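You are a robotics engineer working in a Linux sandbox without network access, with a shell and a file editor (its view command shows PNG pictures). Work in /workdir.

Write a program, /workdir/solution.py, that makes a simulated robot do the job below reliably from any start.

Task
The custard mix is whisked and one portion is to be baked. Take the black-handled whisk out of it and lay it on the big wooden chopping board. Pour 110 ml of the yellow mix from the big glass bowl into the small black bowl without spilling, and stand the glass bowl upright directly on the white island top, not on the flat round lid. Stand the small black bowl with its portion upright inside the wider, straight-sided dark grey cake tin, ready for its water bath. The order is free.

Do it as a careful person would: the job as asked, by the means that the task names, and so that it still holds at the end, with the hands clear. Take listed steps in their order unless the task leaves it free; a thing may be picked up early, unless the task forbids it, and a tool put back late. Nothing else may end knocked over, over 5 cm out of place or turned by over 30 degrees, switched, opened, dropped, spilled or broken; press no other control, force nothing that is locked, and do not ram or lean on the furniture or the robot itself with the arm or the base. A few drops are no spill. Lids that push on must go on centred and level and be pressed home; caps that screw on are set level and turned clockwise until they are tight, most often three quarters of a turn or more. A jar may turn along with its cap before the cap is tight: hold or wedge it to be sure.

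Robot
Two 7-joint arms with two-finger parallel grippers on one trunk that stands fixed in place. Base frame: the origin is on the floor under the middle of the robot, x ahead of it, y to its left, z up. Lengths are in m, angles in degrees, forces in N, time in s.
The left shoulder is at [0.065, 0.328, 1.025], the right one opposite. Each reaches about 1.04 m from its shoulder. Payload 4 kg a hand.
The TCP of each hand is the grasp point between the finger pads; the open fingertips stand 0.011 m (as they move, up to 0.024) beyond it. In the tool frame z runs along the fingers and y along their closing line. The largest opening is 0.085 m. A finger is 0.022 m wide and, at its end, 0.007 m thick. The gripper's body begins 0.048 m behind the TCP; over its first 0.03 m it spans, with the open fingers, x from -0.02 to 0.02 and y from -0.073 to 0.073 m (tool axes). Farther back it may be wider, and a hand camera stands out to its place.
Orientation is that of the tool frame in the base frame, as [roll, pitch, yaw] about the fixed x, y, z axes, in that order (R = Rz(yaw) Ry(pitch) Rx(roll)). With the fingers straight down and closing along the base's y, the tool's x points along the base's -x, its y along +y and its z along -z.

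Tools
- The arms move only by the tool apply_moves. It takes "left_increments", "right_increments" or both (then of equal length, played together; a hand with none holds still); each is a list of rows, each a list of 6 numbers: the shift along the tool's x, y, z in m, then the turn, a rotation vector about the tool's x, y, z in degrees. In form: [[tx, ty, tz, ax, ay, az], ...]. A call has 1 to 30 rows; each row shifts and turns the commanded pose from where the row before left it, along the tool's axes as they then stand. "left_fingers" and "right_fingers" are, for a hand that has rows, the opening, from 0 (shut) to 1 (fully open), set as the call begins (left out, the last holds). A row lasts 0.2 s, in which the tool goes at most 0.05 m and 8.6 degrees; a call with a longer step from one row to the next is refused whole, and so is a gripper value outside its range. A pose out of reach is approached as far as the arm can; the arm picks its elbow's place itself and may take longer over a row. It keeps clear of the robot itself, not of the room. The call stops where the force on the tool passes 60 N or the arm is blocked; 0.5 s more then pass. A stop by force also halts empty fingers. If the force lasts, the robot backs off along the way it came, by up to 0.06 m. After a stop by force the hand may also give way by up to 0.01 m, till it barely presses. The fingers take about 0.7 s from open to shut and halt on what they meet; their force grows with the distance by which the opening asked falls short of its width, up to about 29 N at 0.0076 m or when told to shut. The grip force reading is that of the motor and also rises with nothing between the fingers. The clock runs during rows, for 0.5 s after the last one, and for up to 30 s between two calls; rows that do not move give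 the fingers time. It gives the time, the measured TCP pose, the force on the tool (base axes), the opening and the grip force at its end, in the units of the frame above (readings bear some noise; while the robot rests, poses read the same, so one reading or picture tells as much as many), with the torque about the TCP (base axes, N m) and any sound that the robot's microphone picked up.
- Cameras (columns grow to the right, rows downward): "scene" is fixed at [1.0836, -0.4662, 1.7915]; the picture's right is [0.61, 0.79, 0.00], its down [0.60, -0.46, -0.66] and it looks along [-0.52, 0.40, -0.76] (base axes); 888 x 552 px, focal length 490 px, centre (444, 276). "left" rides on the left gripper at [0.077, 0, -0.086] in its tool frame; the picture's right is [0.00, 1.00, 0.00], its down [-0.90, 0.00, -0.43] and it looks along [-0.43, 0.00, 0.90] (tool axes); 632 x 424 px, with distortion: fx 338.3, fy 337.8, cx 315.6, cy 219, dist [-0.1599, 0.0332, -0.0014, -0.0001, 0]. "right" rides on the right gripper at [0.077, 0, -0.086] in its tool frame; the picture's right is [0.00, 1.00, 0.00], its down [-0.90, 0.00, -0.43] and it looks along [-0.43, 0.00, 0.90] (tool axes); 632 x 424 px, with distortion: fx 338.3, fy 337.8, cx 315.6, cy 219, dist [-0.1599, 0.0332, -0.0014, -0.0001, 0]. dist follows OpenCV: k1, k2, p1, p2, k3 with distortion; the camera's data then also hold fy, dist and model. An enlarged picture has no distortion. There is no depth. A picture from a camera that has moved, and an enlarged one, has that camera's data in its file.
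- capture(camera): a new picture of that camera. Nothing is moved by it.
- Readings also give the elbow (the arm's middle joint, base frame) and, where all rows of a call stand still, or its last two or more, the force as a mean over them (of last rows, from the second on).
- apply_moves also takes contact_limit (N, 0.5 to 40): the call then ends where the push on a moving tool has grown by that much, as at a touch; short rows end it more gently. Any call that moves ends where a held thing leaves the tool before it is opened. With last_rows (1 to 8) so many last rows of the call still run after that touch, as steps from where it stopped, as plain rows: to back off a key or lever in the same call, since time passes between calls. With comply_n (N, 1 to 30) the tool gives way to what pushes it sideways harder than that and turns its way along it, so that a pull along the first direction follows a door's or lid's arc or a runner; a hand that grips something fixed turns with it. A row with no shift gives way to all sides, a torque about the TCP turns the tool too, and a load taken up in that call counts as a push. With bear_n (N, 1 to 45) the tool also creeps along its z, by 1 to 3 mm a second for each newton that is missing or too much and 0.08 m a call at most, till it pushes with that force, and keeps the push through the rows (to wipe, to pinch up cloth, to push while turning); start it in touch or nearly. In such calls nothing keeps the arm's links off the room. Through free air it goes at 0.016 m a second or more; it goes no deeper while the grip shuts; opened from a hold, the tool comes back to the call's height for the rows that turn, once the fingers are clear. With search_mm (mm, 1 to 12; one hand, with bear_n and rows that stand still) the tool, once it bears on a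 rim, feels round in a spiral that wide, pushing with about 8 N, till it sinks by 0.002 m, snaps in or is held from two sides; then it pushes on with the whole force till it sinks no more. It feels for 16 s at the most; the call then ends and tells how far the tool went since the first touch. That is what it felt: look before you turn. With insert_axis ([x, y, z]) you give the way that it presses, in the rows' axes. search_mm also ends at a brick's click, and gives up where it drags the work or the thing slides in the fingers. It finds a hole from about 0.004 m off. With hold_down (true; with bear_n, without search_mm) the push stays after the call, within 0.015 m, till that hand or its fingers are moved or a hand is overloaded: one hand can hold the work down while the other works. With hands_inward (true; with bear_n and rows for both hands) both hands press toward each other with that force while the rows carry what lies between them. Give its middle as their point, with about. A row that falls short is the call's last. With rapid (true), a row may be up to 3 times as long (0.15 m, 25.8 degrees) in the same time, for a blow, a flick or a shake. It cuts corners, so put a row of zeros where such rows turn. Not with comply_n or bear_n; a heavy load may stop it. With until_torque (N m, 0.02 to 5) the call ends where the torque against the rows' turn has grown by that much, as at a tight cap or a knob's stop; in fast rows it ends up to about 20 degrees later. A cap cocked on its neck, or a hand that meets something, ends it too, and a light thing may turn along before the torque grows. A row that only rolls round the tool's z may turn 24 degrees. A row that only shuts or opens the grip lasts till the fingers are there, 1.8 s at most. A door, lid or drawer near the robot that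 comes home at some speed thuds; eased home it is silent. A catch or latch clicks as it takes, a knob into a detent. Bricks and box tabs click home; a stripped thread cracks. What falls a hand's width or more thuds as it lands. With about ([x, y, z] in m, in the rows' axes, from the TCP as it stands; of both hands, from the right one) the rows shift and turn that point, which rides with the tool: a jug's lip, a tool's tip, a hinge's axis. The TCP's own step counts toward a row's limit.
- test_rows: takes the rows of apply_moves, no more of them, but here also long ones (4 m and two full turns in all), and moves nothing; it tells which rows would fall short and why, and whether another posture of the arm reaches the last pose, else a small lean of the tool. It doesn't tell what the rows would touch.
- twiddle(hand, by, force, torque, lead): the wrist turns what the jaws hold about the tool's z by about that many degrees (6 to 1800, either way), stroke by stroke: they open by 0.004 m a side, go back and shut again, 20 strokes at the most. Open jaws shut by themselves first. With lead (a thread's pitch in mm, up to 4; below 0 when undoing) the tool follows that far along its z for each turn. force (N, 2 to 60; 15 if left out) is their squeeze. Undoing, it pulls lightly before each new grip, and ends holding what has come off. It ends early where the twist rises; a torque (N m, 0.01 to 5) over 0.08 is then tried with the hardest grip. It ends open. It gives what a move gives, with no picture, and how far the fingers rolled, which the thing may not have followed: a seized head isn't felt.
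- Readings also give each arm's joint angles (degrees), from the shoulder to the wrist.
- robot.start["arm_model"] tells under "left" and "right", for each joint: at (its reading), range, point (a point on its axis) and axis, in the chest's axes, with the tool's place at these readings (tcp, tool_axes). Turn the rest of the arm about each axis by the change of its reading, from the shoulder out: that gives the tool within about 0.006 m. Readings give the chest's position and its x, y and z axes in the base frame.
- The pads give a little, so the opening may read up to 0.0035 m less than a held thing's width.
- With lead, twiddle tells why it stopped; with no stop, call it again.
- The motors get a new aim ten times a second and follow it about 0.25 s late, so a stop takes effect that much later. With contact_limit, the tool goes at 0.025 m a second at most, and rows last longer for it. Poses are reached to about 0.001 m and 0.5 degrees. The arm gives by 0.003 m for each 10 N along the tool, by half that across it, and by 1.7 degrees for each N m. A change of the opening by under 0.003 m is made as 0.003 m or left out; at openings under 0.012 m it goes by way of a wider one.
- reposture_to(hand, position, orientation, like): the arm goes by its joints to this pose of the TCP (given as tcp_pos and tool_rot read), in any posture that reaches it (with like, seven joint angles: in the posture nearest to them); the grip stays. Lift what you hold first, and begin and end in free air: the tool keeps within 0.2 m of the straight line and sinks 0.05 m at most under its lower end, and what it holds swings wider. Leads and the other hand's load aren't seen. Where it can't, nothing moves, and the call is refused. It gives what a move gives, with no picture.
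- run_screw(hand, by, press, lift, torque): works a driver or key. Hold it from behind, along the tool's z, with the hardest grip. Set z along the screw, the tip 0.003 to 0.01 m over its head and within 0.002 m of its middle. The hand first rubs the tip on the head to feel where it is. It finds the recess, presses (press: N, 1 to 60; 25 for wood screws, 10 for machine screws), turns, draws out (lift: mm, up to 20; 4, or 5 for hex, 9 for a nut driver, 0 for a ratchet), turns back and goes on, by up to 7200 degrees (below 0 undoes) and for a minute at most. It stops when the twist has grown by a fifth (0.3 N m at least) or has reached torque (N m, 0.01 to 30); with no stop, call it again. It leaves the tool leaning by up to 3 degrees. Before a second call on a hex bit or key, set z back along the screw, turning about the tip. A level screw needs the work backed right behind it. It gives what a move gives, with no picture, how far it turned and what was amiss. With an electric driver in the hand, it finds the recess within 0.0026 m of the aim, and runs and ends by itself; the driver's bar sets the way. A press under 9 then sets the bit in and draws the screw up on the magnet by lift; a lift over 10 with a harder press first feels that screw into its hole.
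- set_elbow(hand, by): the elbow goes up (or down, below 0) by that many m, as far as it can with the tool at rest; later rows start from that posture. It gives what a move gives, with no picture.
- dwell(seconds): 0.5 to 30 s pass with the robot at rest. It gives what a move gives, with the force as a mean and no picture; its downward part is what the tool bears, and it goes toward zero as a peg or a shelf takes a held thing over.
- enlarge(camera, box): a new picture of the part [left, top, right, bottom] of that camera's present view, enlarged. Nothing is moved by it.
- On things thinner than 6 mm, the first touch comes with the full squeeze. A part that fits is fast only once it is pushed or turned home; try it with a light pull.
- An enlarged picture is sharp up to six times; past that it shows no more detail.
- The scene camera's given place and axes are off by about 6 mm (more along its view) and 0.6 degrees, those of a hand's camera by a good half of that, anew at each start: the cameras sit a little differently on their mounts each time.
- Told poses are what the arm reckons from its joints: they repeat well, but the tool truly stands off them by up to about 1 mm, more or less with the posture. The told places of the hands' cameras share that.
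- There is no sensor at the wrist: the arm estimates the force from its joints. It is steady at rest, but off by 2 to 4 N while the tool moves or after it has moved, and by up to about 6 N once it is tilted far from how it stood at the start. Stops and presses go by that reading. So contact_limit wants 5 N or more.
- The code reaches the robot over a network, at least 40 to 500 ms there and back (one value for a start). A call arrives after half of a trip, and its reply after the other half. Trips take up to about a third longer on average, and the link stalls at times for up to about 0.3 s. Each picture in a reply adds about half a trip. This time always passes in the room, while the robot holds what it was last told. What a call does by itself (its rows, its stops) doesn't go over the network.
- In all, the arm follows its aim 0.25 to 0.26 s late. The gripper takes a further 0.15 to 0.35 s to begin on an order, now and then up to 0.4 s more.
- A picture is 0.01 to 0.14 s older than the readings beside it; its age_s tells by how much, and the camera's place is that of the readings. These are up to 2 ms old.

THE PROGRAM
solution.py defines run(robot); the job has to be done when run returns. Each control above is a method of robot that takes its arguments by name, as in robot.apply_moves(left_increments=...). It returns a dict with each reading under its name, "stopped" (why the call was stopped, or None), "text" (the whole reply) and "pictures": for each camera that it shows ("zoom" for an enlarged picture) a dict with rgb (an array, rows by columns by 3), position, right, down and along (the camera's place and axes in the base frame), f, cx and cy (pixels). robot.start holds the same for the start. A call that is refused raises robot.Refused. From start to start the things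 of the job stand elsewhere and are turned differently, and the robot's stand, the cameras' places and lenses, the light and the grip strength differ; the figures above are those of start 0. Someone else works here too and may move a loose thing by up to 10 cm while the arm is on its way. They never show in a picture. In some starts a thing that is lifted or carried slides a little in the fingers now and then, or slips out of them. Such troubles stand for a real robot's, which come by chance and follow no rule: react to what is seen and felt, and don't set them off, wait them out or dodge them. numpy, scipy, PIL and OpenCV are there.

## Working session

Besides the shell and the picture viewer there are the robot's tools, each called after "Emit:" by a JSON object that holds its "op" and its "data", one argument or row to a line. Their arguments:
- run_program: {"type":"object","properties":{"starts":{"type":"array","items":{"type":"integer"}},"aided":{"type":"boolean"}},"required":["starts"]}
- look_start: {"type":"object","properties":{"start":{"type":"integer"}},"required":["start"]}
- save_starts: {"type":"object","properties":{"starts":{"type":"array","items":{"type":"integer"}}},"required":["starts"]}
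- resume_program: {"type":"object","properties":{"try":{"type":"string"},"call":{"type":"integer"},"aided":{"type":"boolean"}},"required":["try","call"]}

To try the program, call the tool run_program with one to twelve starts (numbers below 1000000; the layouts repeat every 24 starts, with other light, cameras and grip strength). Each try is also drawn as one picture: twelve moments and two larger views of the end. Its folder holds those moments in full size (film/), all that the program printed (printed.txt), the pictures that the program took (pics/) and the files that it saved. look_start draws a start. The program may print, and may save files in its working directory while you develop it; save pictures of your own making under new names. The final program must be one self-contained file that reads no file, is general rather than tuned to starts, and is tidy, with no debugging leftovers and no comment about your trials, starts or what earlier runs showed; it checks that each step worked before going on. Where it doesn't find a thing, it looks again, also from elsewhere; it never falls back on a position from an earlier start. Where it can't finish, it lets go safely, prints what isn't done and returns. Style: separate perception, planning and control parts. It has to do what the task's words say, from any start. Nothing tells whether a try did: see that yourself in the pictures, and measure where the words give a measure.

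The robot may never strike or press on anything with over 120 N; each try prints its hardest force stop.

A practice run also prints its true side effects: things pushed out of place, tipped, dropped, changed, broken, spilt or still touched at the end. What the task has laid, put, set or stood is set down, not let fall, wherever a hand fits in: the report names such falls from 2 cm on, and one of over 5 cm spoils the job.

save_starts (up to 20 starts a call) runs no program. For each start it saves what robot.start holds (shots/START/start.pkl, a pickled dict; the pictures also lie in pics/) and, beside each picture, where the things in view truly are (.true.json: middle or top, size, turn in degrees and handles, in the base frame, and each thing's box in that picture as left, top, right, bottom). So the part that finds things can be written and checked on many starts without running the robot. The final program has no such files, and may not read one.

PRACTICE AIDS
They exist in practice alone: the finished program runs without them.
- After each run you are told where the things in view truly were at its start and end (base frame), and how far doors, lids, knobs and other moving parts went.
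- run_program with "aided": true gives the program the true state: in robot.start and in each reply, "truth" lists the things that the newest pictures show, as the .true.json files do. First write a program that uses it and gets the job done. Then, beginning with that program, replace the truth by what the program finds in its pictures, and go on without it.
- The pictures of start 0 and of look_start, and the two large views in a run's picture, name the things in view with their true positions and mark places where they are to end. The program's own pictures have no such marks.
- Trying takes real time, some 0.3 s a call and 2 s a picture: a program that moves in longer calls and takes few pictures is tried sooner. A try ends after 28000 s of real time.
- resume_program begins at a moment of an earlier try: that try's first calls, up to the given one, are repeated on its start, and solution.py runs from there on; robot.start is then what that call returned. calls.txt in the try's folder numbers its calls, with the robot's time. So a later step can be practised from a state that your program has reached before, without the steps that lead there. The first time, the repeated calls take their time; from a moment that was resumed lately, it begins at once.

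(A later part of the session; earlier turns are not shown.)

```bash
cd /workdir; sed -n 1,330p src/3_control.py
```

```text
# ======================================================================================
# Control: moving the robot and checking each step
# ======================================================================================

FELL_SHORT = "a pose was out of reach"
AROUND = [(0.0, 0.0), (-0.06, 0.0), (-0.12, 0.0), (0.06, 0.0), (-0.18, 0.0), (-0.03, -0.2), (-0.03, 0.2), (0.12, 0.0)]


class Body:
    """The robot's hands and cameras, with the pose last asked of each hand."""

    def __init__(self, robot):
        self.robot, self.state = robot, robot.start
        self.computed, self.pictures, self.trips = process_time(), 0, [0.2]
        self.arms = {hand: Arm(robot.start, hand) for hand in HANDS}
        self.aim = {hand: self.tool(hand) for hand in HANDS}
        self.first_tools, self.mount_errors = dict(self.aim), {hand: np.zeros(3) for hand in HANDS}
        self.first_views = {camera: self.view_of(camera, picture)
                            for camera, picture in robot.start["pictures"].items()}

    @property
    def trip(self):
        """How long a call takes there and back."""
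        return float(np.median(self.trips))

    @property
    def time(self):
        """The robot's time now, reckoned on from its last reading."""
        return self.state["time_s"] + process_time() - self.computed + self.trip * (0.5 + 1.5 * self.pictures)

    def note(self, state, lasted=None):
        """Keep a call's readings; one that lasted a known time also tells how long the network takes."""
        if lasted is not None:
            lost = state["time_s"] - self.state["time_s"] - lasted - (process_time() - self.computed)
            self.trips.append(max(0.04, lost / (1.0 + 1.5 * self.pictures)))
        self.state, self.computed, self.pictures = state, process_time(), 0

    def tool(self, hand):
        axes = Rotation.from_euler("xyz", self.state[f"{hand}_tool_rot"], degrees=True).as_matrix()
        return pose_of(self.state[f"{hand}_tcp_pos"], axes)

    def width(self, hand):
        return self.state[f"{hand}_grip_width"]

    def view_of(self, camera, picture, covers=()):
        if camera not in HANDS:
            return View(picture, covers)
        tool = self.tool(camera)
        return View(picture, [*finger_corners(tool, self.width(camera)), *covers],
                    tool[:3, :3] @ self.mount_errors[camera])

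    def calibrate(self, hand, seen, true):
        """Correct the place of a hand's camera by where it sees a point whose true place is known."""
        self.mount_errors[hand] = self.mount_errors[hand] + self.tool(hand)[:3, :3].T @ (true - seen)

    def view(self, camera, covers=(), box=None):
        """A new picture, or an enlarged part of one."""
        reply = self.robot.capture(camera=camera) if box is None else self.robot.enlarge(camera=camera, box=box)
        self.pictures += 1
        return self.view_of(camera, reply["pictures"][camera if box is None else "zoom"], covers)

    def box_around(self, hand, points):
        """The part of a hand camera's picture in which these points now lie."""
        view = self.first_views[hand]
        pixels = view.project(carried(self.first_tools[hand] @ np.linalg.inv(self.tool(hand)), points))
        low = np.clip(pixels.min(0), 0, view.size - 60)
        high = np.clip(pixels.max(0), low + 60, view.size)
        return [int(value) for value in (*low, *high)]

    def play(self, paths, opening=None, **options):
        """Run the hands through lists of poses, a row for each; returns why they stopped short, or None."""
        count = max(len(path) for path in paths.values())
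        for first in range(0, count, 30):
            call = dict(options)
            for hand, path in paths.items():
                poses = [self.aim[hand], *(path[min(k, len(path) - 1)] for k in range(first, min(count, first + 30)))]
                steps = [np.linalg.inv(a) @ b for a, b in zip(poses, poses[1:])]
                call[f"{hand}_increments"] = [[*step[:3, 3].tolist(), *turn_vector(step[:3, :3]).tolist()]
                                              for step in steps]
                if opening is not None:
                    call[f"{hand}_fingers"] = opening
                self.aim[hand] = poses[-1]
            self.note(self.robot.apply_moves(**call), None if options else 0.2 * (len(poses) - 1) + 0.5)
            gaps = np.array([pose_gap(self.aim[hand], self.tool(hand)) for hand in paths])
            reason = self.state["stopped"] or (FELL_SHORT if np.any(gaps > [0.012, 6.0]) else None)
            if reason:
                self.aim.update({hand: self.tool(hand) for hand in paths})
                return reason
        return None

    def move(self, goals, stride=0.04, **options):
        """Move the hands straight to their goals; returns why they stopped short, or None."""
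        return self.play({hand: straight(self.aim[hand], goal, stride) for hand, goal in goals.items()}, **options)

    def travel(self, goals, opening=None):
        """Bring empty hands to their goals over everything on the island; tells whether they arrived."""
        self.aim.update({hand: self.tool(hand) for hand in goals})
        return not self.play({hand: overhead(self.aim[hand], goal) for hand, goal in goals.items()}, opening)

    def set_fingers(self, hands, opening):
        self.play({hand: [self.aim[hand]] * 5 for hand in hands}, opening)

    def wait(self, seconds):
        self.note(self.robot.dwell(seconds=seconds))

    def stand_by(self, hands=HANDS):
        """Bring empty hands to their stations, in the posture that all plans start from."""
        for hand in hands:
            goal, here = station(self.arms[hand]), self.tool(hand)
            posture = np.degrees(self.arms[hand].solve(goal))
            distance, angle = pose_gap(here, goal)
            if distance > 0.01:
                self.travel({hand: goal if angle < 100.0 else pose_of(goal[:3, 3], here[:3, :3])})
            if np.abs(posture - self.state[f"{hand}_joint angles"]).max() > 20.0:
                angles = Rotation.from_matrix(goal[:3, :3]).as_euler("xyz", degrees=True)
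                with suppress(self.robot.Refused):
                    self.note(self.robot.reposture_to(hand=hand, position=goal[:3, 3].tolist(),
                                                      orientation=angles.tolist(), like=posture.tolist()))
                self.aim[hand] = self.tool(hand)

    def look(self, hand, target):
        """A view down at a point from an empty hand; None if the hand can't get there."""
        pose = viewpoint(self.arms[hand], target)
        return self.view(hand) if pose is not None and self.travel({hand: pose}, 0.0) else None


class Hold:
    """A bowl that one hand or both pinch by its rim."""

    def __init__(self, body, vessel, hands, rim):
        self.body, self.vessel, self.hands = body, vessel, list(hands)
        self.origin, self.stands, self.grips = rim, True, {}
        self.assume(rim)

    def assume(self, rim):
        """Take this for the present pose of the rim."""
        self.grips = {hand: np.linalg.inv(rim) @ self.body.aim[hand] for hand in self.hands}

    @property
    def rim(self):
        hand = self.hands[0]
        return self.body.aim[hand] @ np.linalg.inv(self.grips[hand])

    @property
    def pinching(self):
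        """The hands that still have the wall between their fingers."""
        return [hand for hand in self.hands if self.body.width(hand) > PINCHES[self.vessel.name].thinnest]

    def view(self, camera, box=None):
        """A view past the held bowl."""
        return self.body.view(camera, [hull_of(self.vessel, self.rim)], box)

    def play(self, rims, **options):
        return self.body.play({hand: [rim @ grip for rim in rims] for hand, grip in self.grips.items()}, **options)

    def follow(self, rims, **options):
        """Move the bowl through poses of its rim; returns why it stopped short, or None."""
        self.stands = False
        reason = self.play(rims, **options) if self.pinching == self.hands else None
        if self.pinching != self.hands:
            raise Trouble(f"the {self.vessel.name} slipped from the fingers")
        return reason

    def carry(self, goal):
        reason = self.follow(eased(self.rim, goal))
        if reason == FELL_SHORT:
            reason = self.follow(eased(self.rim, goal))
        if reason:
            raise Trouble(f"the {self.vessel.name} could not be carried on: {reason}")

    def hover(self, place, heading):
        """Carry the bowl upright to high above a place."""
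        self.carry(rim_frame(self.vessel, np.append(place[:2], CARRY), heading))

    def lift(self):
        """Raise the bowl from where it is to the height at which it is carried."""
        self.hover(self.rim[:3, 3], azimuth_of(self.rim[:3, 0]))

    def sink(self, foot):
        """Lower the bowl until something bears it; returns how high that is over the foot point's height."""
        def height():
            return self.rim[2, 3] - rim_of(self.vessel)[1] - foot[2]

        for _ in range(2):
            near = shifted(self.rim, -max(0.0, height() - 0.012) * UP)
            path = straight(self.rim, near, 0.005) + straight(near, shifted(near, -0.032 * UP), 0.002)
            self.play(path, contact_limit=3.0 + 3.0 * len(self.hands))
            if height() < 0.012:
                break
        self.stands = True
        return height()

    def lower(self, foot, heading):
        """Lower the hovering bowl until it stands; tells whether that was at the height of the foot point."""
        self.carry(rim_frame(self.vessel, foot + (0.08 if self.vessel is BLACK else 0.04) * UP, heading))
        return self.sink(foot) < 0.012

    def release(self):
        """Open the fingers and draw them back, though not before the bowl stands on something."""
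        if self.pinching and not self.stands:
            self.sink(TOP * UP)
        rim = self.rim
        self.body.set_fingers(self.hands, PINCHES[self.vessel.name].release)
        self.body.move({hand: off_the_rim(self.vessel, rim, grip) for hand, grip in self.grips.items()}, 0.01)


class GlassHold(Hold):
    """The glass bowl between both hands, whose cameras tell how it sags or slides in the fingers."""

    def __init__(self, body, rim):
        super().__init__(body, GLASS, HANDS, rim)
        self.views = {}

    def inspect(self):
        """Look how the bowl lies in the hands; returns the volume of custard in it, or None."""
        self.views = {hand: self.body.view(hand) for hand in HANDS}
        seen = find_held_glass(self.views, self.rim)
        if seen is None:
            return None
        self.assume(seen)
        return custard_in_glass(self.views, seen)


class Pour:
    """Tips the held glass bowl over the black bowl until the portion is in it."""

    def __init__(self, hold, bowl, poured):
        self.body, self.hold = hold.body, hold
        self.bowl, self.poured = bowl, poured
        self.heading, self.tilt, self.fill = 0.0, 0.0, None
        self.looks = 0

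    def pose(self, tilt):
        return pouring_pose(self.bowl, self.heading, tilt)

    def line_up(self):
        """Bring the lip over the black bowl, tipped to a little short of pouring."""
        self.fill = self.hold.inspect() or self.hold.inspect()
        if self.fill is None:
            raise Trouble("the custard in the glass bowl can't be made out")
        self.heading = pouring_heading(self.body.arms, self.bowl, brimming_tilt(self.fill - PORTION - 80.0))
        if self.heading is None:
            raise Trouble("the black bowl stands out of reach for pouring")
        for short, rise in ((11.0, 0.01), (5.0, 0.0)):
            self.hold.carry(shifted(self.pose(brimming_tilt(self.fill) - short), rise * UP))
            self.fill = max(self.hold.inspect() or self.fill, self.fill - 60.0)
            seen = black_bowl_under_lip(self.hold.views, self.bowl)
            if seen is None:
                raise Trouble("the black bowl is not under the lip")
            self.bowl = seen
        self.tilt = brimming_tilt(self.fill) - 2.0
        self.hold.carry(self.pose(self.tilt))

    def sight(self, flow):
        """Read the level, through each hand's camera in turn; None if the black bowl is not where it was."""
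        for _ in HANDS:
            self.looks += 1
            hand = HANDS[self.looks % 2]
            view = self.hold.view(hand, self.body.box_around(hand, hull_of(BLACK, rim_frame(BLACK, self.bowl), 0.02)))
            taken = self.body.time - self.body.trip - view.age
            sighting = custard_in_black_bowl(view, self.bowl)
            if sighting and level_distance(sighting.foot, self.bowl) < 0.018:
                flow.saw(taken, sighting.volume)
                return sighting
        return None

    def tip(self, flow, tilt, rows):
        path = [self.pose(angle) for angle in np.linspace(self.tilt, tilt, rows + 1)[1:]]
        reason = self.hold.follow(path)
        self.tilt = tilt
        reached = self.body.state["time_s"] - 0.25
        flow.tipped(reached - 0.2 * rows, reached, tilt)
        return reason

    def stream(self, flow):
        """Pour until the portion is about to be reached; tells whether all went as planned."""
        deadline = self.body.time + 60.0
        while self.body.time < deadline:
            if self.sight(flow) is None:
                return False
            if flow.poured(self.body.time + self.body.trip + 0.6) > PORTION - 1.0:
                return True
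            tilt = min(flow.wanted_tilt(self.body.time + self.body.trip + 1.2), self.tilt + 2.0, 60.0)
            if not -0.3 < tilt - self.tilt < 0.12 and self.tip(flow, tilt, 2 if tilt - self.tilt < 1.0 else 4):
                return False
        return False

    def settle(self, flow):
        """Cut the flow, let the lip drain and the custard come to rest, and measure it."""
        self.tip(flow, self.tilt - 5.0, 3)
        self.body.wait(2.5)
        volumes = [sighting.volume for sighting in (self.sight(flow) for _ in HANDS) if sighting and sighting.volume]
        expected = flow.poured(self.body.time)
        self.poured = float(np.median([*volumes, expected])) if len(volumes) == 2 else max([*volumes, expected])

    def run(self):
        """Pour, and top up if need be."""
        self.line_up()
        flow = Flow(self.fill, self.poured, self.body.time, self.tilt)
        for _ in range(3):
            steady = self.stream(flow)
            self.settle(flow)
            if self.poured > PORTION - 6.0:
                return
            if not steady:
                raise Trouble("the pour was broken off")


class Job:
    """The steps of the job, and where the things were last seen."""

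    def __init__(self, robot):
        self.body = Body(robot)
        self.finders = {GLASS.name: find_glass,
                        BLACK.name: lambda view, *where: find_dark_vessel(view, BLACK, *where),
                        TIN.name: lambda view, *where: find_dark_vessel(view, TIN, *where)}
        views = self.body.first_views
        self.places = {}
        for name, find in self.finders.items():
            cameras = ("left", "right", "scene") if name == BLACK.name else ("scene", "left", "right")
            self.places[name] = next((foot for foot in (find(views[camera]) for camera in cameras)
                                      if foot is not None), None)
        self.board = find_board(views["scene"])
        self.lid, self.poured = None, 0.0

    # ---- finding things ----

    def search(self, what, guess, find):
        """Look for a thing where it is expected, then over the island with one hand and the other."""
```

```bash
cd /workdir; sed -n 330,620p src/3_control.py
```

```text
        """Look for a thing where it is expected, then over the island with one hand and the other."""
        hands = HANDS if guess is None or guess[1] > 0.1 else HANDS[::-1]
        for hand, other in (hands, hands[::-1]):
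            self.body.stand_by([other])
            expected = [] if guess is None else [np.append(guess[:2], TOP + 0.05)]
            for target in expected + survey_points(self.body.arms[hand]):
                view = self.body.look(hand, target)
                found = None if view is None else find(view, target, 0.18)
                if found is not None:
                    return found
        raise Trouble(f"the {what} was not found")

    def locate(self, vessel):
        self.places[vessel.name] = self.search(vessel.name, self.places[vessel.name], self.finders[vessel.name])
        return self.places[vessel.name]

    def locate_whisk(self, hand, targets):
        """Middle and direction of the whisk's handle, looked for from two sides at one point after the other."""
        for target in targets:
            views = [self.body.look(hand, target + [0.0, side, 0.0]) for side in (-0.06, 0.06)]
            whisk = None if None in views else find_whisk(views, target[2])
            if whisk is not None:
                return whisk
        raise Trouble("the whisk was not found")

    # ---- the whisk ----

    def take_whisk(self, hand, handle, axis):
        """Grip the handle; returns the hand's pose, or None if the handle was not caught."""
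        grip = whisk_grip(self.body.arms[hand], handle, axis, self.board, self.places[GLASS.name])
        if grip is None:
            raise Trouble("the whisk lies out of reach")
        above = shifted(grip, 0.055 * UP)
        if not self.body.travel({hand: above}, 0.75) or not handle_is_at(self.body.view(hand), handle, axis):
            return None
        self.body.move({hand: grip}, 0.01, contact_limit=8.0)
        if self.body.aim[hand][2, 3] < grip[2, 3] + 0.008:
            self.body.set_fingers([hand], 0.0)
            if self.holds_whisk(hand):
                return self.body.aim[hand]
            self.body.set_fingers([hand], 0.75)
        self.body.move({hand: above})
        return None

    def holds_whisk(self, hand):
        return 0.012 < self.body.width(hand) < 0.04

    def lay_whisk(self, hand, grip, axis):
        """Lift the gripped whisk, let it drain and lay it on the board; tells whether it was held to the end."""
        body = self.body
        lift = whisk_lift(grip, axis, self.places[GLASS.name])
        goal = whisk_lay(body.arms[hand], lift[-1][:3, :3], axis, self.board)
        if goal is None:
            body.set_fingers([hand], 0.75)
            raise Trouble("the board lies out of reach")
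        body.play({hand: lift})
        for _ in range(3):
            if not self.holds_whisk(hand) or body.move({hand: shifted(goal, (WHISK_CARRY - goal[2, 3]) * UP)}, 0.03):
                break
            board = find_board(body.view(hand), self.board[:3, 3], 0.12)
            if board is None or level_distance(board[:3, 3], self.board[:3, 3]) < 0.035:
                break
            goal, self.board = shifted(goal, board[:3, 3] - self.board[:3, 3]), board
        over = pose_of(np.append(body.aim[hand][:2, 3], goal[2, 3] + 0.025), goal[:3, :3])
        if self.holds_whisk(hand):
            body.move({hand: over}, 0.02)
        if not self.holds_whisk(hand):
            return False
        body.move({hand: shifted(over, -0.04 * UP)}, 0.003, contact_limit=6.0)
        body.set_fingers([hand], 0.6)
        body.move({hand: body.aim[hand] @ pose_of([0.0, 0.0, -0.07])}, 0.02)
        return True

    def move_whisk(self):
        self.body.stand_by()
        self.board = self.search("chopping board", None if self.board is None else self.board[:3, 3], find_board)
        hand = "left" if self.board[1, 3] > 0.0 else "right"
        glass = self.places[GLASS.name]
        glass = self.locate(GLASS) if glass is None else glass
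        targets = [glass + 0.16 * radial(azimuth) + 0.12 * UP for azimuth in (180.0, 120.0, 240.0, 60.0, 300.0, 0.0)]
        targets += [point + 0.02 * UP for point in survey_points(self.body.arms[hand])]
        likely, laid = [], False
        for tries_left in range(7, -1, -1):
            handle, axis = self.locate_whisk(hand, likely + targets)
            if lies_on(self.board, handle, axis) and (laid or tries_left < 2):
                return
            grip = self.take_whisk(hand, handle, axis) if tries_left else None
            if grip is not None:
                laid = self.lay_whisk(hand, grip, axis)
                below = np.append(self.body.tool(hand)[:2, 3], BOARD_TOP + 0.015)
                likely = [handle] if level_distance(below, handle) < 0.1 else []
                likely += [below + [x, y, 0.0] for x, y in AROUND]
        raise Trouble("the whisk could not be laid on the board")

    # ---- the bowls ----

    def confirm(self, vessel, rim, hands):
        """Foot point of a standing bowl as the hands see it from over their grips; None if it has gone."""
        views = {hand: self.body.view(hand) for hand in hands}
        foot = rim[:3, 3] - rim_of(vessel)[1] * UP
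        if vessel is BLACK:
            feet = [find_dark_vessel(view, BLACK, foot, 0.13) for view in views.values()]
            feet = [seen for seen in feet if seen is not None]
            return np.mean(feet, axis=0) if feet and level_distance(feet[0], feet[-1]) < 0.02 else None
        middles = rim_seen_by_each(views, rim)
        if middles is None:
            return None
        middle = np.mean(list(middles.values()), axis=0)
        for hand, seen in middles.items():
            self.body.calibrate(hand, seen, np.append(middle[:2], rim[2, 3]))
        return np.append(middle[:2], foot[2])

    def pinch(self, vessel, heading, grips):
        """Shut the fingers on a standing bowl's rim; returns the rim's pose, or None if it was not caught."""
        body, pinch = self.body, PINCHES[vessel.name]

        def above(rim):
            return {hand: off_the_rim(vessel, rim, grip) for hand, grip in grips.items()}

        for _ in range(3):
            expected = self.places[vessel.name]
            rim = rim_frame(vessel, expected, heading)
            foot = self.confirm(vessel, rim, grips) if body.travel(above(rim), pinch.opening) else None
            if foot is None:
                return None
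            self.places[vessel.name] = foot
            if level_distance(expected, foot) < 0.018:
                break
        else:
            return None
        rim = rim_frame(vessel, foot, heading)
        body.move(above(rim))
        if not body.move({hand: rim @ grip for hand, grip in grips.items()}, 0.01, contact_limit=8.0):
            body.set_fingers(grips, 0.0)
            if all(pinch.thinnest < body.width(hand) < 0.014 for hand in grips):
                return rim
            body.set_fingers(grips, pinch.opening)
        body.move(above(rim), 0.01)
        return None

    def take_glass(self):
        for _ in range(4):
            self.body.stand_by()
            heading = glass_heading(self.body.arms, self.locate(GLASS))
            if heading is None:
                raise Trouble("the glass bowl stands out of reach")
            rim = self.pinch(GLASS, heading, GLASS_GRIPS)
            if rim is not None:
                self.lid = self.places[GLASS.name] if self.lid is None else self.lid
                return GlassHold(self.body, rim)
        raise Trouble("the glass bowl could not be taken")

    def stand_glass(self, hold):
        """Stand the held glass bowl on a free part of the island top, or else back where it was."""
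        home, facing = np.append(hold.origin[:2, 3], TOP), azimuth_of(hold.origin[:3, 0])
        keep_off = [(self.lid, LID_RADIUS + GLASS.outside[0, 0] + 0.018),
                    *((self.places[vessel.name], rim_of(vessel)[0] + 0.165) for vessel in (BLACK, TIN))]
        if tilt_of(hold.rim) > 10.0:
            hold.carry(shifted(hold.rim, 0.012 * UP))
        hold.hover(home, facing)
        hold.inspect()
        places, clearance = clearance_map([hold.view(camera) for camera in ("scene", *HANDS)])
        spots = free_spots(places, clearance - 0.065, self.board, keep_off, home)
        if level_distance(home, self.lid) > keep_off[0][1]:
            spots = chain([home], spots)
        ways = ((spot, glass_heading(self.body.arms, spot)) for spot in spots)
        for spot, heading in chain(islice((way for way in ways if way[1] is not None), 3), [(home, facing)]):
            with suppress(Trouble):
                hold.lift()
                hold.hover(spot, heading)
                hold.inspect()
                if hold.lower(spot, heading):
                    self.places[GLASS.name] = spot
                    return

    @contextmanager
    def glass_in_hands(self):
        """Lift the glass bowl and, whatever happens meanwhile, stand it on the island top again."""
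        hold = self.take_glass()
        try:
            hold.lift()
            yield hold
        finally:
            with suppress(Trouble):
                self.stand_glass(hold)
            hold.release()

    def set_black_bowl(self, hold, goal, track):
        """Lower the held black bowl onto a foot point; returns where it stands, or None if it is still held up."""
        for _ in range(3):
            heading = black_bowl_heading(self.body.arms, hold.grips, goal)
            if heading is None:
                break
            hold.lift()
            hold.hover(goal, heading)
            seen = track(hold) if track else None
            if seen is not None and level_distance(seen, goal) > 0.008:
                goal = seen
            elif hold.lower(goal, heading):
                return goal
        return None

    def move_black_bowl(self, goal, attempt, track=None):
        """Stand the black bowl on a foot point, or else back where it was; track tells where that point now is."""
        start = self.locate(BLACK)
        neighbours = [(vessel, self.places[vessel.name]) for vessel in (GLASS, TIN)]
        ways = list(islice(black_bowl_ways(self.body.arms, start, goal, neighbours), 1 + attempt // 2))
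        if not ways:
            raise Trouble("the black bowl stands out of reach")
        grips, heading = ways[-1]
        self.body.stand_by([hand for hand in HANDS if hand not in grips])
        rim = self.pinch(BLACK, heading, grips)
        if rim is None:
            return
        hold = Hold(self.body, BLACK, grips, rim)
        with suppress(Trouble):
            if self.set_black_bowl(hold, goal, track) is None:
                self.set_black_bowl(hold, self.places[BLACK.name], None)
        self.places[BLACK.name] = np.append(hold.rim[:2, 3], TOP)
        hold.release()

    def make_room_to_pour(self):
        """Move the black bowl if the two hands could not pour into it where it stands."""
        def handy(foot):
            return pouring_heading(self.body.arms, foot, 40.0) is not None

        for attempt in range(4):
            bowl = self.locate(BLACK)
            if handy(bowl):
                return
            places, clearance = clearance_map([self.body.view(camera) for camera in ("scene", *HANDS)], bowl)
            keep_off = [(self.places[GLASS.name], LID_RADIUS + 0.07), (self.places[TIN.name], rim_of(TIN)[0] + 0.08)]
            spot = next(filter(handy, free_spots(places, clearance - 0.05, self.board, keep_off, bowl)), None)
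            if spot is not None:
                self.move_black_bowl(spot, attempt)
        raise Trouble("there is no place to pour")

    def pour_portion(self):
        for tries_left in (2, 1, 0):
            self.locate(TIN)
            self.make_room_to_pour()
            try:
                with self.glass_in_hands() as hold:
                    pour = Pour(hold, self.places[BLACK.name], self.poured)
                    try:
                        pour.run()
                    finally:
                        self.poured, self.places[BLACK.name] = pour.poured, pour.bowl
                return
            except Trouble:
                if not tries_left:
                    raise

    def check_glass(self):
        """See that the glass bowl stands clear of the lid, and move it if it does not."""
        for _ in range(3):
            if level_distance(self.locate(GLASS), self.lid) > LID_RADIUS + GLASS.outside[0, 0]:
                return
            with self.glass_in_hands():
                pass
        raise Trouble("no free place was found for the glass bowl")

    def stand_in_tin(self):
        def track(hold):
            now = find_dark_vessel(hold.view("scene"), TIN, tin)
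            return None if now is None or before is None else floor + now - before

        for attempt in range(5):
            tin = self.locate(TIN)
            floor, before = tin + TIN.inside[0, 1] * UP, find_dark_vessel(self.body.view("scene"), TIN, tin)
            self.move_black_bowl(floor, attempt, track)
            if self.search(TIN.name, self.places[BLACK.name], portion_in_tin):
                return
        raise Trouble("the black bowl could not be stood in the cake tin")


def run(robot):
    job = Job(robot)
    steps = [("the whisk is not on the board", job.move_whisk),
             ("the portion is not poured", job.pour_portion),
             ("the glass bowl does not stand on the island top", job.check_glass),
             ("the black bowl does not stand in the cake tin", job.stand_in_tin)]
    for index, (_, step) in enumerate(steps):
        try:
            step()
        except (Trouble, robot.Refused) as trouble:
            print(f"Stopped: {trouble}.")
            print("Not done:", "; ".join(undone for undone, _ in steps[index:]))
            break
    job.body.stand_by()
```

```bash
cd /workdir; cat dev/wrap.py dev/pt.py dev/build.sh dev/sh2.py dev/pourlog.sh
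```

```text
# ---------------- dev wrapper ----------------
import pickle as _pk, time as _tm, traceback as _tb
np.set_printoptions(suppress=True, precision=3, linewidth=200)
_S = {'n': 0, 'truth': {}, 'meta': {}}
def _f(x):
    if isinstance(x, np.ndarray):
        if x.shape == (4, 4): return 'P%s r%s' % (x[:3, 3].round(4), turn_vector(x[:3, :3]).round(1))
        return str(x.round(4)) if x.size < 10 else 'arr'
    if isinstance(x, (tuple, list)): return '(' + ', '.join(_f(v) for v in x) + ')'
    if isinstance(x, float): return '%.3f' % x
    return str(x)[:80]
class _Proxy:
    def __init__(s, r): s.r = r; s.start = r.start; s.Refused = r.Refused; s.note(r.start)
    def note(s, r):
        for t in r.get('truth') or []:
            key = t['name'] + ('' if 'centre' in t else '_top'); v = (t.get('centre', t.get('top')), t.get('tilt'), t.get('handles'))
            if _S['truth'].get(key) != v and t['name'] in ('whisk', 'glass mixing bowl', 'black bowl', 'cake tin', 'chopping board', 'bowl lid'): print('      TRUTH', key, *[a for a in v if a is not None])
            _S['truth'][key] = v
    def __getattr__(s, name):
        def call(**k):
            r = getattr(s.r, name)(**k); _S['n'] += 1
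            ex = [l for l in r['text'].split('\n') if l and not l.startswith(('left_', 'right_', 'time_s', 'chest', 'left joints', 'right joints'))]
            if name in ('capture', 'enlarge'):
                p = list(r['pictures'].values())[0]
                print('%3d        %s %s %s' % (_S['n'], name, k['camera'], k.get('box', '')), (list(r), r['text']) if _S['n'] < 8 else '')
                _pk.dump(({**p, 'rgb': cv2.imencode('.png', p['rgb'])[1] if _KEEP else None}, r.get('truth'), _S['state']), open('v%03d.pkl' % _S['n'], 'wb'))
            else:
                _S['state'] = r
                hs = [h for h in HANDS if h + '_increments' in k or k.get('hand') == h]
                print('%3d %6.1f %s' % (_S['n'], r['time_s'], name[:6]), *['%s n%d %s F%s w%.4f J%s' % (h[0], len(k.get(h + '_increments', [])), r[h + '_tcp_pos'], [round(v) for v in r[h + '_contact_force']], r[h + '_grip_width'], [round(v) for v in r[h + '_joint angles']]) for h in hs], ex or '', ('STOP ' + r['stopped']) if r['stopped'] else '')
            s.note(r); return r
        return call
def _log(name, owner=None):
    g = globals(); fn = getattr(owner, name) if owner else g[name]
    def w(*a, **k):
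        t = _tm.process_time(); out = fn(*a, **k)
        print('      %s%s -> %s [%.2fs]' % (name, ' ' + a[1].name if len(a) > 1 and isinstance(a[1], Vessel) else '', _f(out), _tm.process_time() - t)); return out
    if owner: setattr(owner, name, w)
    else: g[name] = w
for _n in ('spot_dark_vessel', 'fit_dark_rim', 'spot_custard', 'fit_glass_rim', 'black_bowl_under_lip', 'custard_in_glass', 'custard_in_black_bowl', 'find_board', 'find_whisk', 'handle_is_at', 'lies_on', 'pouring_heading', 'black_bowl_heading', 'glass_heading', 'portion_in_tin'): _log(_n)
_log('sink', Hold); _log('poured', Flow); _log('wanted_tilt', Flow)
_KEEP = True
_prun = Pour.run
def _pr(self):
    try: _prun(self)
    finally: print('RESULT poured %.1f fill %s heading %s tilt %.1f trip %.2f looks %d' % (self.poured, self.fill, self.heading, self.tilt, self.body.trip, self.looks))
Pour.run = _pr
_tinit = Trouble.__init__
def _ti(self, *a): print('RESULT trouble at call', _S['n'], *a); _tinit(self, *a)
Trouble.__init__ = _ti
_run = run
def run(robot):
    if _DRY:
        def dry(self):
            global brimming_tilt
            old = brimming_tilt; brimming_tilt = lambda v: old(v) - 4
            try: self.line_up()
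            finally: brimming_tilt = old
            flow = Flow(self.fill, 0, self.body.time, self.tilt); self.sight(flow); self.sight(flow); self.poured = 110
        Pour.run = dry
        g = globals(); g['portion_in_tin'] = lambda *a: True
    import contextlib
    with open('log.txt', 'w', buffering=1) as fh, contextlib.redirect_stdout(fh):
        try: _run(_Proxy(robot))
        except Exception: print(_tb.format_exc())
    print(''.join([l for l in open('log.txt') if l.startswith(('Stopped', 'Not done', 'Traceback', 'RESULT')) or 'Error' in l]))
import pickle,json,time,sys,glob
exec(open('src/0_head.py').read());exec(open('src/1_perception.py').read())
np.set_printoptions(suppress=True,precision=1,linewidth=170)
def tool(s,h): return pose_of(s[h+'_tcp_pos'],Rotation.from_euler('xyz',s[h+'_tool_rot'],degrees=True).as_matrix())
def hv(p,s,h): return View(p,finger_corners(tool(s,h),s[h+'_grip_width']))
def err(a,b): return 'none' if a is None else str(((np.array(a)[:2]-np.array(b)[:2])*1e3).round().astype(int))
def lv(run,n):
    p,t,s=pickle.load(open(f'runs/{run}/v{n:03d}.pkl','rb'));p['rgb']=cv2.imdecode(p['rgb'],1);return p,{x['name']:x for x in t or [] if 'centre' in x},s
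def draw(a,v,pts,col=(255,0,0)):
    for u in v.project(pts):
        if abs(u).max()<5000: cv2.circle(a,(int(round(u[0]*8)),int(round(u[1]*8))),8,col,-1,cv2.LINE_AA,3)
def sheet(ims,cols,H=330,out='dev/m.png'):
    ims=[cv2.resize(i,(int(i.shape[1]*H/i.shape[0]),H),interpolation=cv2.INTER_AREA) for i in ims];W=max(i.shape[1] for i in ims)
    ims=[np.pad(i,((0,0),(0,W-i.shape[1]),(0,0))) for i in ims]
    while len(ims)%cols: ims.append(np.zeros_like(ims[0]))
    cv2.imwrite(out,np.vstack([np.hstack(ims[k:k+cols]) for k in range(0,len(ims),cols)])[...,::-1])
def lab(a,t): a=a.copy();cv2.putText(a,str(t),(5,22),0,.8,(255,0,0),2);return a
#!/bin/bash
# build.sh final | wet | dry
cd /workdir
cat src/0_head.py src/1_perception.py src/2_planning.py src/3_control.py > solution.py
if [ "$1" != final ]; then echo "_DRY = $([ "$1" = dry ] && echo True || echo False)" >> solution.py; cat dev/wrap.py >> solution.py; [ -n "$2" ] && cat "$2" >> solution.py; fi
python3 -c "import solution" && wc -l solution.py; rm -rf __pycache__
exec(open('dev/pt.py').read())
sheet([lab(lv(a.split(':')[0],int(a.split(':')[1]))[0]['rgb'],a[4:]) for a in sys.argv[3:]],int(sys.argv[1]),int(sys.argv[2]))
#!/bin/bash
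awk '/pouring_heading/{n=NR} {a[NR]=$0} /RESULT poured/{for(i=n-3;i<=NR;i++) print a[i]}' runs/$1/log.txt | grep -v "fit_dark_rim\|capture\|enlarge" | sed 's/J\[[^]]*\]//g; s/custard_in_black_bowl/LEVEL/; s/mixing bowl//' | cut -c1-150
```

```bash
cd /workdir; for k in 0 1 2 3 4 5 6 7 8 9 10 11; do echo "== $k"; grep -A3 "enlarge" runs/015_start$k/log.txt | grep "fit_dark_rim" | awk '{print $(NF-1)}' | tr -d ')' | tr '\n' ' '; echo; done; grep -m3 -A3 enlarge runs/015_start0/log.txt
```

```text
== 0
0.318 0.314 0.302 0.291 0.291 0.279 0.282 0.279 0.244 0.287 0.318 0.360 0.570 0.384 0.407 0.360 0.356 0.326 0.360 0.326 0.349 0.326 0.360 0.326 0.349 0.326 0.349 0.326 0.349 0.326 0.500 0.430 
== 1
0.322 0.341 0.295 0.302 0.273 0.279 0.250 0.267 0.261 0.267 0.236 0.256 0.236 0.256 0.295 0.318 
== 2
0.420 0.571 0.352 0.482 0.318 0.429 0.307 0.412 0.295 0.388 0.295 0.388 0.295 0.388 0.295 0.388 0.295 0.583 0.375 
== 3
0.291 0.447 0.256 0.395 0.253 0.384 0.244 0.360 0.233 0.368 0.256 0.345 0.256 0.345 0.241 0.314 0.207 0.314 0.241 0.314 0.218 0.314 0.207 0.314 0.218 0.314 0.207 0.314 0.230 0.314 0.230 0.314 0.218 0.314 0.279 0.447 
== 4
0.430 0.372 0.368 0.341 0.356 0.326 0.326 0.302 0.310 0.291 0.299 0.291 0.299 0.291 0.299 0.291 0.299 0.291 0.299 0.279 0.287 0.384 0.384 
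== 5
0.567 0.381 0.584 0.357 0.589 0.310 0.589 0.298 0.582 0.271 0.567 0.298 0.567 0.310 0.567 0.310 0.567 0.321 0.567 0.381 0.556 
== 6
0.584 0.595 0.600 0.488 0.611 0.424 0.549 0.412 0.500 0.388 0.489 0.388 0.584 0.595 
== 7
0.547 0.471 0.372 0.424 0.337 0.400 0.337 0.360 0.322 0.341 0.322 0.329 0.291 0.329 0.291 0.329 0.291 0.329 0.291 0.329 0.291 0.329 0.395 0.471 
== 8
0.447 0.294 0.318 0.256 0.306 0.267 0.294 0.244 0.306 0.267 0.306 0.221 0.271 0.256 0.271 0.221 0.294 0.221 0.271 0.221 0.259 0.221 0.259 0.221 0.259 0.221 0.271 0.221 0.259 0.221 0.271 0.221 0.259 0.221 0.259 0.221 0.259 0.221 0.259 0.221 0.259 0.221 0.259 0.282 0.353 
== 9
0.372 0.388 0.326 0.360 0.314 0.337 0.291 0.322 0.276 0.299 0.276 0.279 0.276 0.291 0.276 0.291 0.287 0.291 0.276 0.291 0.287 0.360 0.326 
== 10
0.547 0.419 0.395 0.376 0.333 0.349 0.356 0.337 0.345 0.337 0.322 0.314 0.322 0.299 0.299 0.287 0.299 0.287 0.299 0.287 0.299 0.287 0.299 0.287 0.299 0.412 0.407 
== 11
0.586 0.452 0.437 0.405 0.420 0.388 0.375 0.365 0.375 0.353 0.337 0.329 0.337 0.329 0.337 0.329 0.337 0.329 0.337 0.329 0.337 0.329 0.337 0.329 0.337 0.464 0.489 
 50        enlarge right [116, 0, 326, 187] 
      fit_dark_rim black bowl -> (P[0.472 0.257 0.979] r[0. 0. 0.], 0.318) [0.04s]
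      custard_in_black_bowl -> ([0.472 0.257 0.91 ], None) [0.08s]
      poured -> 0.056 [0.00s]
--
 52        enlarge left [316, 0, 525, 183] 
      fit_dark_rim black bowl -> (P[0.47  0.273 0.992] r[0. 0. 0.], 0.314) [0.04s]
      custard_in_black_bowl -> ([0.47  0.273 0.91 ], None) [0.08s]
      poured -> 2.797 [0.00s]
--
 54        enlarge right [109, 0, 322, 184] 
      fit_dark_rim black bowl -> (P[0.472 0.257 0.979] r[0. 0. 0.], 0.302) [0.03s]
      custard_in_black_bowl -> ([0.472 0.257 0.91 ], None) [0.07s]
      poured -> 5.266 [0.00s]
```

```bash
cd /workdir; for k in 0 3 9 1; do echo == $k; grep enlarge runs/015_start$k/log.txt | awk '{print $1}' | tr '\n' ' '; echo; done; dev/pourlog.sh 015_start3
```

```text
== 0
50 52 54 56 58 60 62 63 65 66 69 70 110 112 114 116 118 120 121 122 123 124 125 126 127 128 130 131 132 133 136 137 
== 3
50 52 54 56 58 60 62 63 65 66 68 69 71 72 74 75 77 78 79 80 81 82 83 84 85 86 87 88 89 90 91 92 93 94 97 98 
== 9
50 52 54 56 58 60 62 64 66 68 70 72 73 74 75 76 77 78 79 80 81 84 85 
== 1
50 52 54 56 58 60 62 64 66 67 69 70 71 72 75 76 
      fit_glass_rim -> (P[ 0.556 -0.014  1.106] r[-1.4  4.9 -0.1], 0.766) [0.34s]
      custard_in_glass -> 444.201 [0.02s]
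      pouring_heading -> 0.000 [0.01s]
 43   98.0 apply_ l n30 [0.2386, 0.3131, 1.0796] F[-1, -4, -6] w0.0076  r n30 [0.2381, 0.1025, 1.076] F[3, 3, -6] w0.0076   
      TRUTH glass  [0.22, 0.208, 1.051] 16
      fit_glass_rim -> (P[0.242 0.203 1.096] r[ 0.8 19.4 -0.2], 0.924) [0.33s]
      custard_in_glass -> 444.558 [0.02s]
      black_bowl_under_lip -> [0.376 0.203 0.91 ] [0.06s]
 46  100.5 apply_ l n5 [0.2448, 0.3127, 1.0705] F[0, -3, -6] w0.0076  r n5 [0.245, 0.1021, 1.0696] F[1, 2, -7] w0.0079   
      TRUTH glass  [0.224, 0.207, 1.046] 23
      fit_glass_rim -> (P[0.248 0.202 1.083] r[ 0.3 23.2 -0.1], 1.004) [0.31s]
      custard_in_glass -> 536.297 [0.02s]
      black_bowl_under_lip -> [0.375 0.202 0.91 ] [0.05s]
 49  102.6 apply_ l n3 [0.2465, 0.3131, 1.0739] F[1, -4, -6] w0.0076  r n3 [0.2469, 0.1022, 1.0738] F[1, 5, -4] w0.0079   
      TRUTH glass  [0.224, 0.208, 1.051] 26
      LEVEL -> ([0.376 0.201 0.91 ], None) [0.07s]
      poured -> 0.027 [0.00s]
      wanted_tilt -> 28.889 [0.00s]
 51  104.4 apply_ l n4 [0.2474, 0.3132, 1.0744] F[1, -6, -6] w0.0076  r n4 [0.2485, 0.1023, 1.0738] F[1, 7, -6] w0.0079   
      TRUTH glass  [0.225, 0.208, 1.052] 27
      LEVEL -> ([0.378 0.205 0.91 ], None) [0.08s]
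      poured -> 2.628 [0.00s]
      wanted_tilt -> 28.991 [0.00s]
 53  105.8 apply_ l n2 [0.248, 0.3137, 1.0743] F[1, -6, -6] w0.0076  r n2 [0.2484, 0.1026, 1.0735] F[1, 5, -6] w0.0079   
      TRUTH glass  [0.225, 0.208, 1.052] 28
      LEVEL -> ([0.376 0.201 0.91 ], None) [0.07s]
      poured -> 5.709 [0.00s]
      wanted_tilt -> 29.516 [0.00s]
 55  107.2 apply_ l n2 [0.2491, 0.3132, 1.0743] F[1, -4, -6] w0.0076  r n2 [0.2494, 0.1026, 1.0742] F[2, 4, -6] w0.0079   
      TRUTH glass  [0.226, 0.208, 1.052] 29
      LEVEL -> ([0.378 0.205 0.91 ], None) [0.06s]
      poured -> 8.037 [0.00s]
      wanted_tilt -> 30.018 [0.00s]
 57  108.6 apply_ l n2 [0.2486, 0.3134, 1.0741] F[1, -4, -6] w0.0076  r n2 [0.2494, 0.1027, 1.0741] F[3, 4, -6] w0.0079   
      TRUTH glass  [0.225, 0.208, 1.052] 29
      LEVEL -> ([0.376 0.201 0.91 ], None) [0.07s]
      poured -> 11.363 [0.00s]
      wanted_tilt -> 30.542 [0.00s]
 59  110.0 apply_ l n2 [0.2493, 0.3134, 1.0742] F[1, -4, -6] w0.0076  r n2 [0.2504, 0.1026, 1.0742] F[2, 4, -6] w0.0079   
      TRUTH glass  [0.226, 0.208, 1.053] 30
      LEVEL -> ([0.378 0.206 0.91 ], None) [0.07s]
      poured -> 15.872 [0.00s]
      wanted_tilt -> 31.073 [0.00s]
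 61  111.4 apply_ l n2 [0.2499, 0.3132, 1.0743] F[1, -5, -6] w0.0076  r n2 [0.2508, 0.1025, 1.0741] F[0, 6, -6] w0.0079   
      LEVEL -> None [0.04s]
      LEVEL -> ([0.378 0.205 0.91 ], None) [0.07s]
      poured -> 20.494 [0.00s]
      wanted_tilt -> 31.489 [0.00s]
 64  113.1 apply_ l n2 [0.2505, 0.3133, 1.0747] F[1, -4, -5] w0.0076  r n2 [0.251, 0.1024, 1.074] F[-1, 4, -6] w0.0079   
      TRUTH glass  [0.227, 0.208, 1.053] 31
      LEVEL -> None [0.04s]
      LEVEL -> ([0.378 0.205 0.91 ], None) [0.07s]
      poured -> 21.142 [0.00s]
      wanted_tilt -> 31.962 [0.00s]
 67  114.8 apply_ l n2 [0.2506, 0.3136, 1.0746] F[1, -5, -6] w0.0076  r n2 [0.2514, 0.1027, 1.0745] F[1, 6, -4] w0.0079   
      TRUTH glass  [0.227, 0.208, 1.054] 31
      LEVEL -> ([0.391 0.229 0.91 ], None) [0.07s]
      LEVEL -> ([0.378 0.205 0.91 ], 15.367) [0.07s]
      poured -> 42.088 [0.00s]
      wanted_tilt -> 32.459 [0.00s]
 70  116.5 apply_ l n2 [0.2511, 0.3132, 1.074] F[0, -5, -6] w0.0076  r n2 [0.2515, 0.1023, 1.0736] F[2, 6, -5] w0.0079   
      TRUTH glass  [0.227, 0.208, 1.053] 32
      LEVEL -> ([0.391 0.23  0.91 ], 18.067) [0.07s]
      LEVEL -> ([0.378 0.206 0.91 ], 42.616) [0.06s]
      poured -> 65.987 [0.00s]
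      wanted_tilt -> 32.954 [0.00s]
 73  118.2 apply_ l n2 [0.2515, 0.3135, 1.0744] F[1, -5, -6] w0.0076  r n2 [0.252, 0.1027, 1.0739] F[2, 6, -5] w0.0079   
      TRUTH glass  [0.227, 0.208, 1.054] 32
      LEVEL -> None [0.04s]
      LEVEL -> ([0.378 0.206 0.91 ], 52.737) [0.07s]
      poured -> 77.332 [0.00s]
      wanted_tilt -> 33.462 [0.00s]
 76  119.9 apply_ l n2 [0.2523, 0.3132, 1.0748] F[0, -5, -6] w0.0076  r n2 [0.2528, 0.1024, 1.0735] F[3, 5, -5] w0.0079   
      TRUTH glass  [0.228, 0.208, 1.054] 33
      LEVEL -> None [0.03s]
      LEVEL -> ([0.378 0.206 0.91 ], 72.184) [0.07s]
      poured -> 92.327 [0.00s]
      wanted_tilt -> 33.575 [0.00s]
      LEVEL -> None [0.03s]
      LEVEL -> ([0.378 0.206 0.91 ], 81.185) [0.06s]
      poured -> 96.232 [0.00s]
      wanted_tilt -> 33.523 [0.00s]
      LEVEL -> None [0.04s]
      LEVEL -> ([0.378 0.206 0.91 ], 88.423) [0.07s]
      poured -> 99.274 [0.01s]
      wanted_tilt -> 33.523 [0.01s]
      LEVEL -> None [0.04s]
      LEVEL -> ([0.378 0.206 0.91 ], 93.894) [0.07s]
      poured -> 101.706 [0.01s]
      wanted_tilt -> 33.472 [0.01s]
      LEVEL -> None [0.04s]
      LEVEL -> ([0.378 0.206 0.91 ], 93.894) [0.06s]
      poured -> 102.569 [0.00s]
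      wanted_tilt -> 33.523 [0.00s]
      LEVEL -> None [0.03s]
      LEVEL -> ([0.378 0.206 0.91 ], 103.083) [0.07s]
      poured -> 104.841 [0.01s]
      wanted_tilt -> 33.472 [0.01s]
      LEVEL -> None [0.06s]
      LEVEL -> ([0.378 0.206 0.91 ], 104.921) [0.05s]
      poured -> 106.821 [0.00s]
      wanted_tilt -> 33.420 [0.00s]
      LEVEL -> None [0.04s]
      LEVEL -> ([0.378 0.206 0.91 ], 108.629) [0.07s]
      poured -> 108.834 [0.01s]
      wanted_tilt -> 33.420 [0.01s]
      LEVEL -> None [0.04s]
      LEVEL -> ([0.378 0.206 0.91 ], 112.344) [0.06s]
      poured -> 110.802 [0.01s]
 95  126.7 apply_ l n3 [0.2479, 0.3137, 1.0743] F[-1, -6, -5] w0.0076  r n3 [0.2489, 0.1029, 1.0738] F[2, 5, -5] w0.0079   
      TRUTH glass  [0.225, 0.208, 1.052] 28
 96  129.8 dwell  
      LEVEL -> ([0.375 0.2   0.91 ], 121.678) [0.07s]
      LEVEL -> ([0.378 0.206 0.91 ], 121.678) [0.07s]
      poured -> 112.682 [0.01s]
RESULT poured 121.7 fill 536.2972676114846 heading 0.0 tilt 28.5 trip 0.16 looks 36
```

```bash
cd /workdir; python3 dev/sh2.py 4 380 015_start0:50 015_start0:52 015_start0:65 015_start0:66 015_start3:93 015_start3:94 015_start3:97 015_start3:98 015_start9:80 015_start9:81 015_start9:84 015_start9:85
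```

```text
(no output)
```

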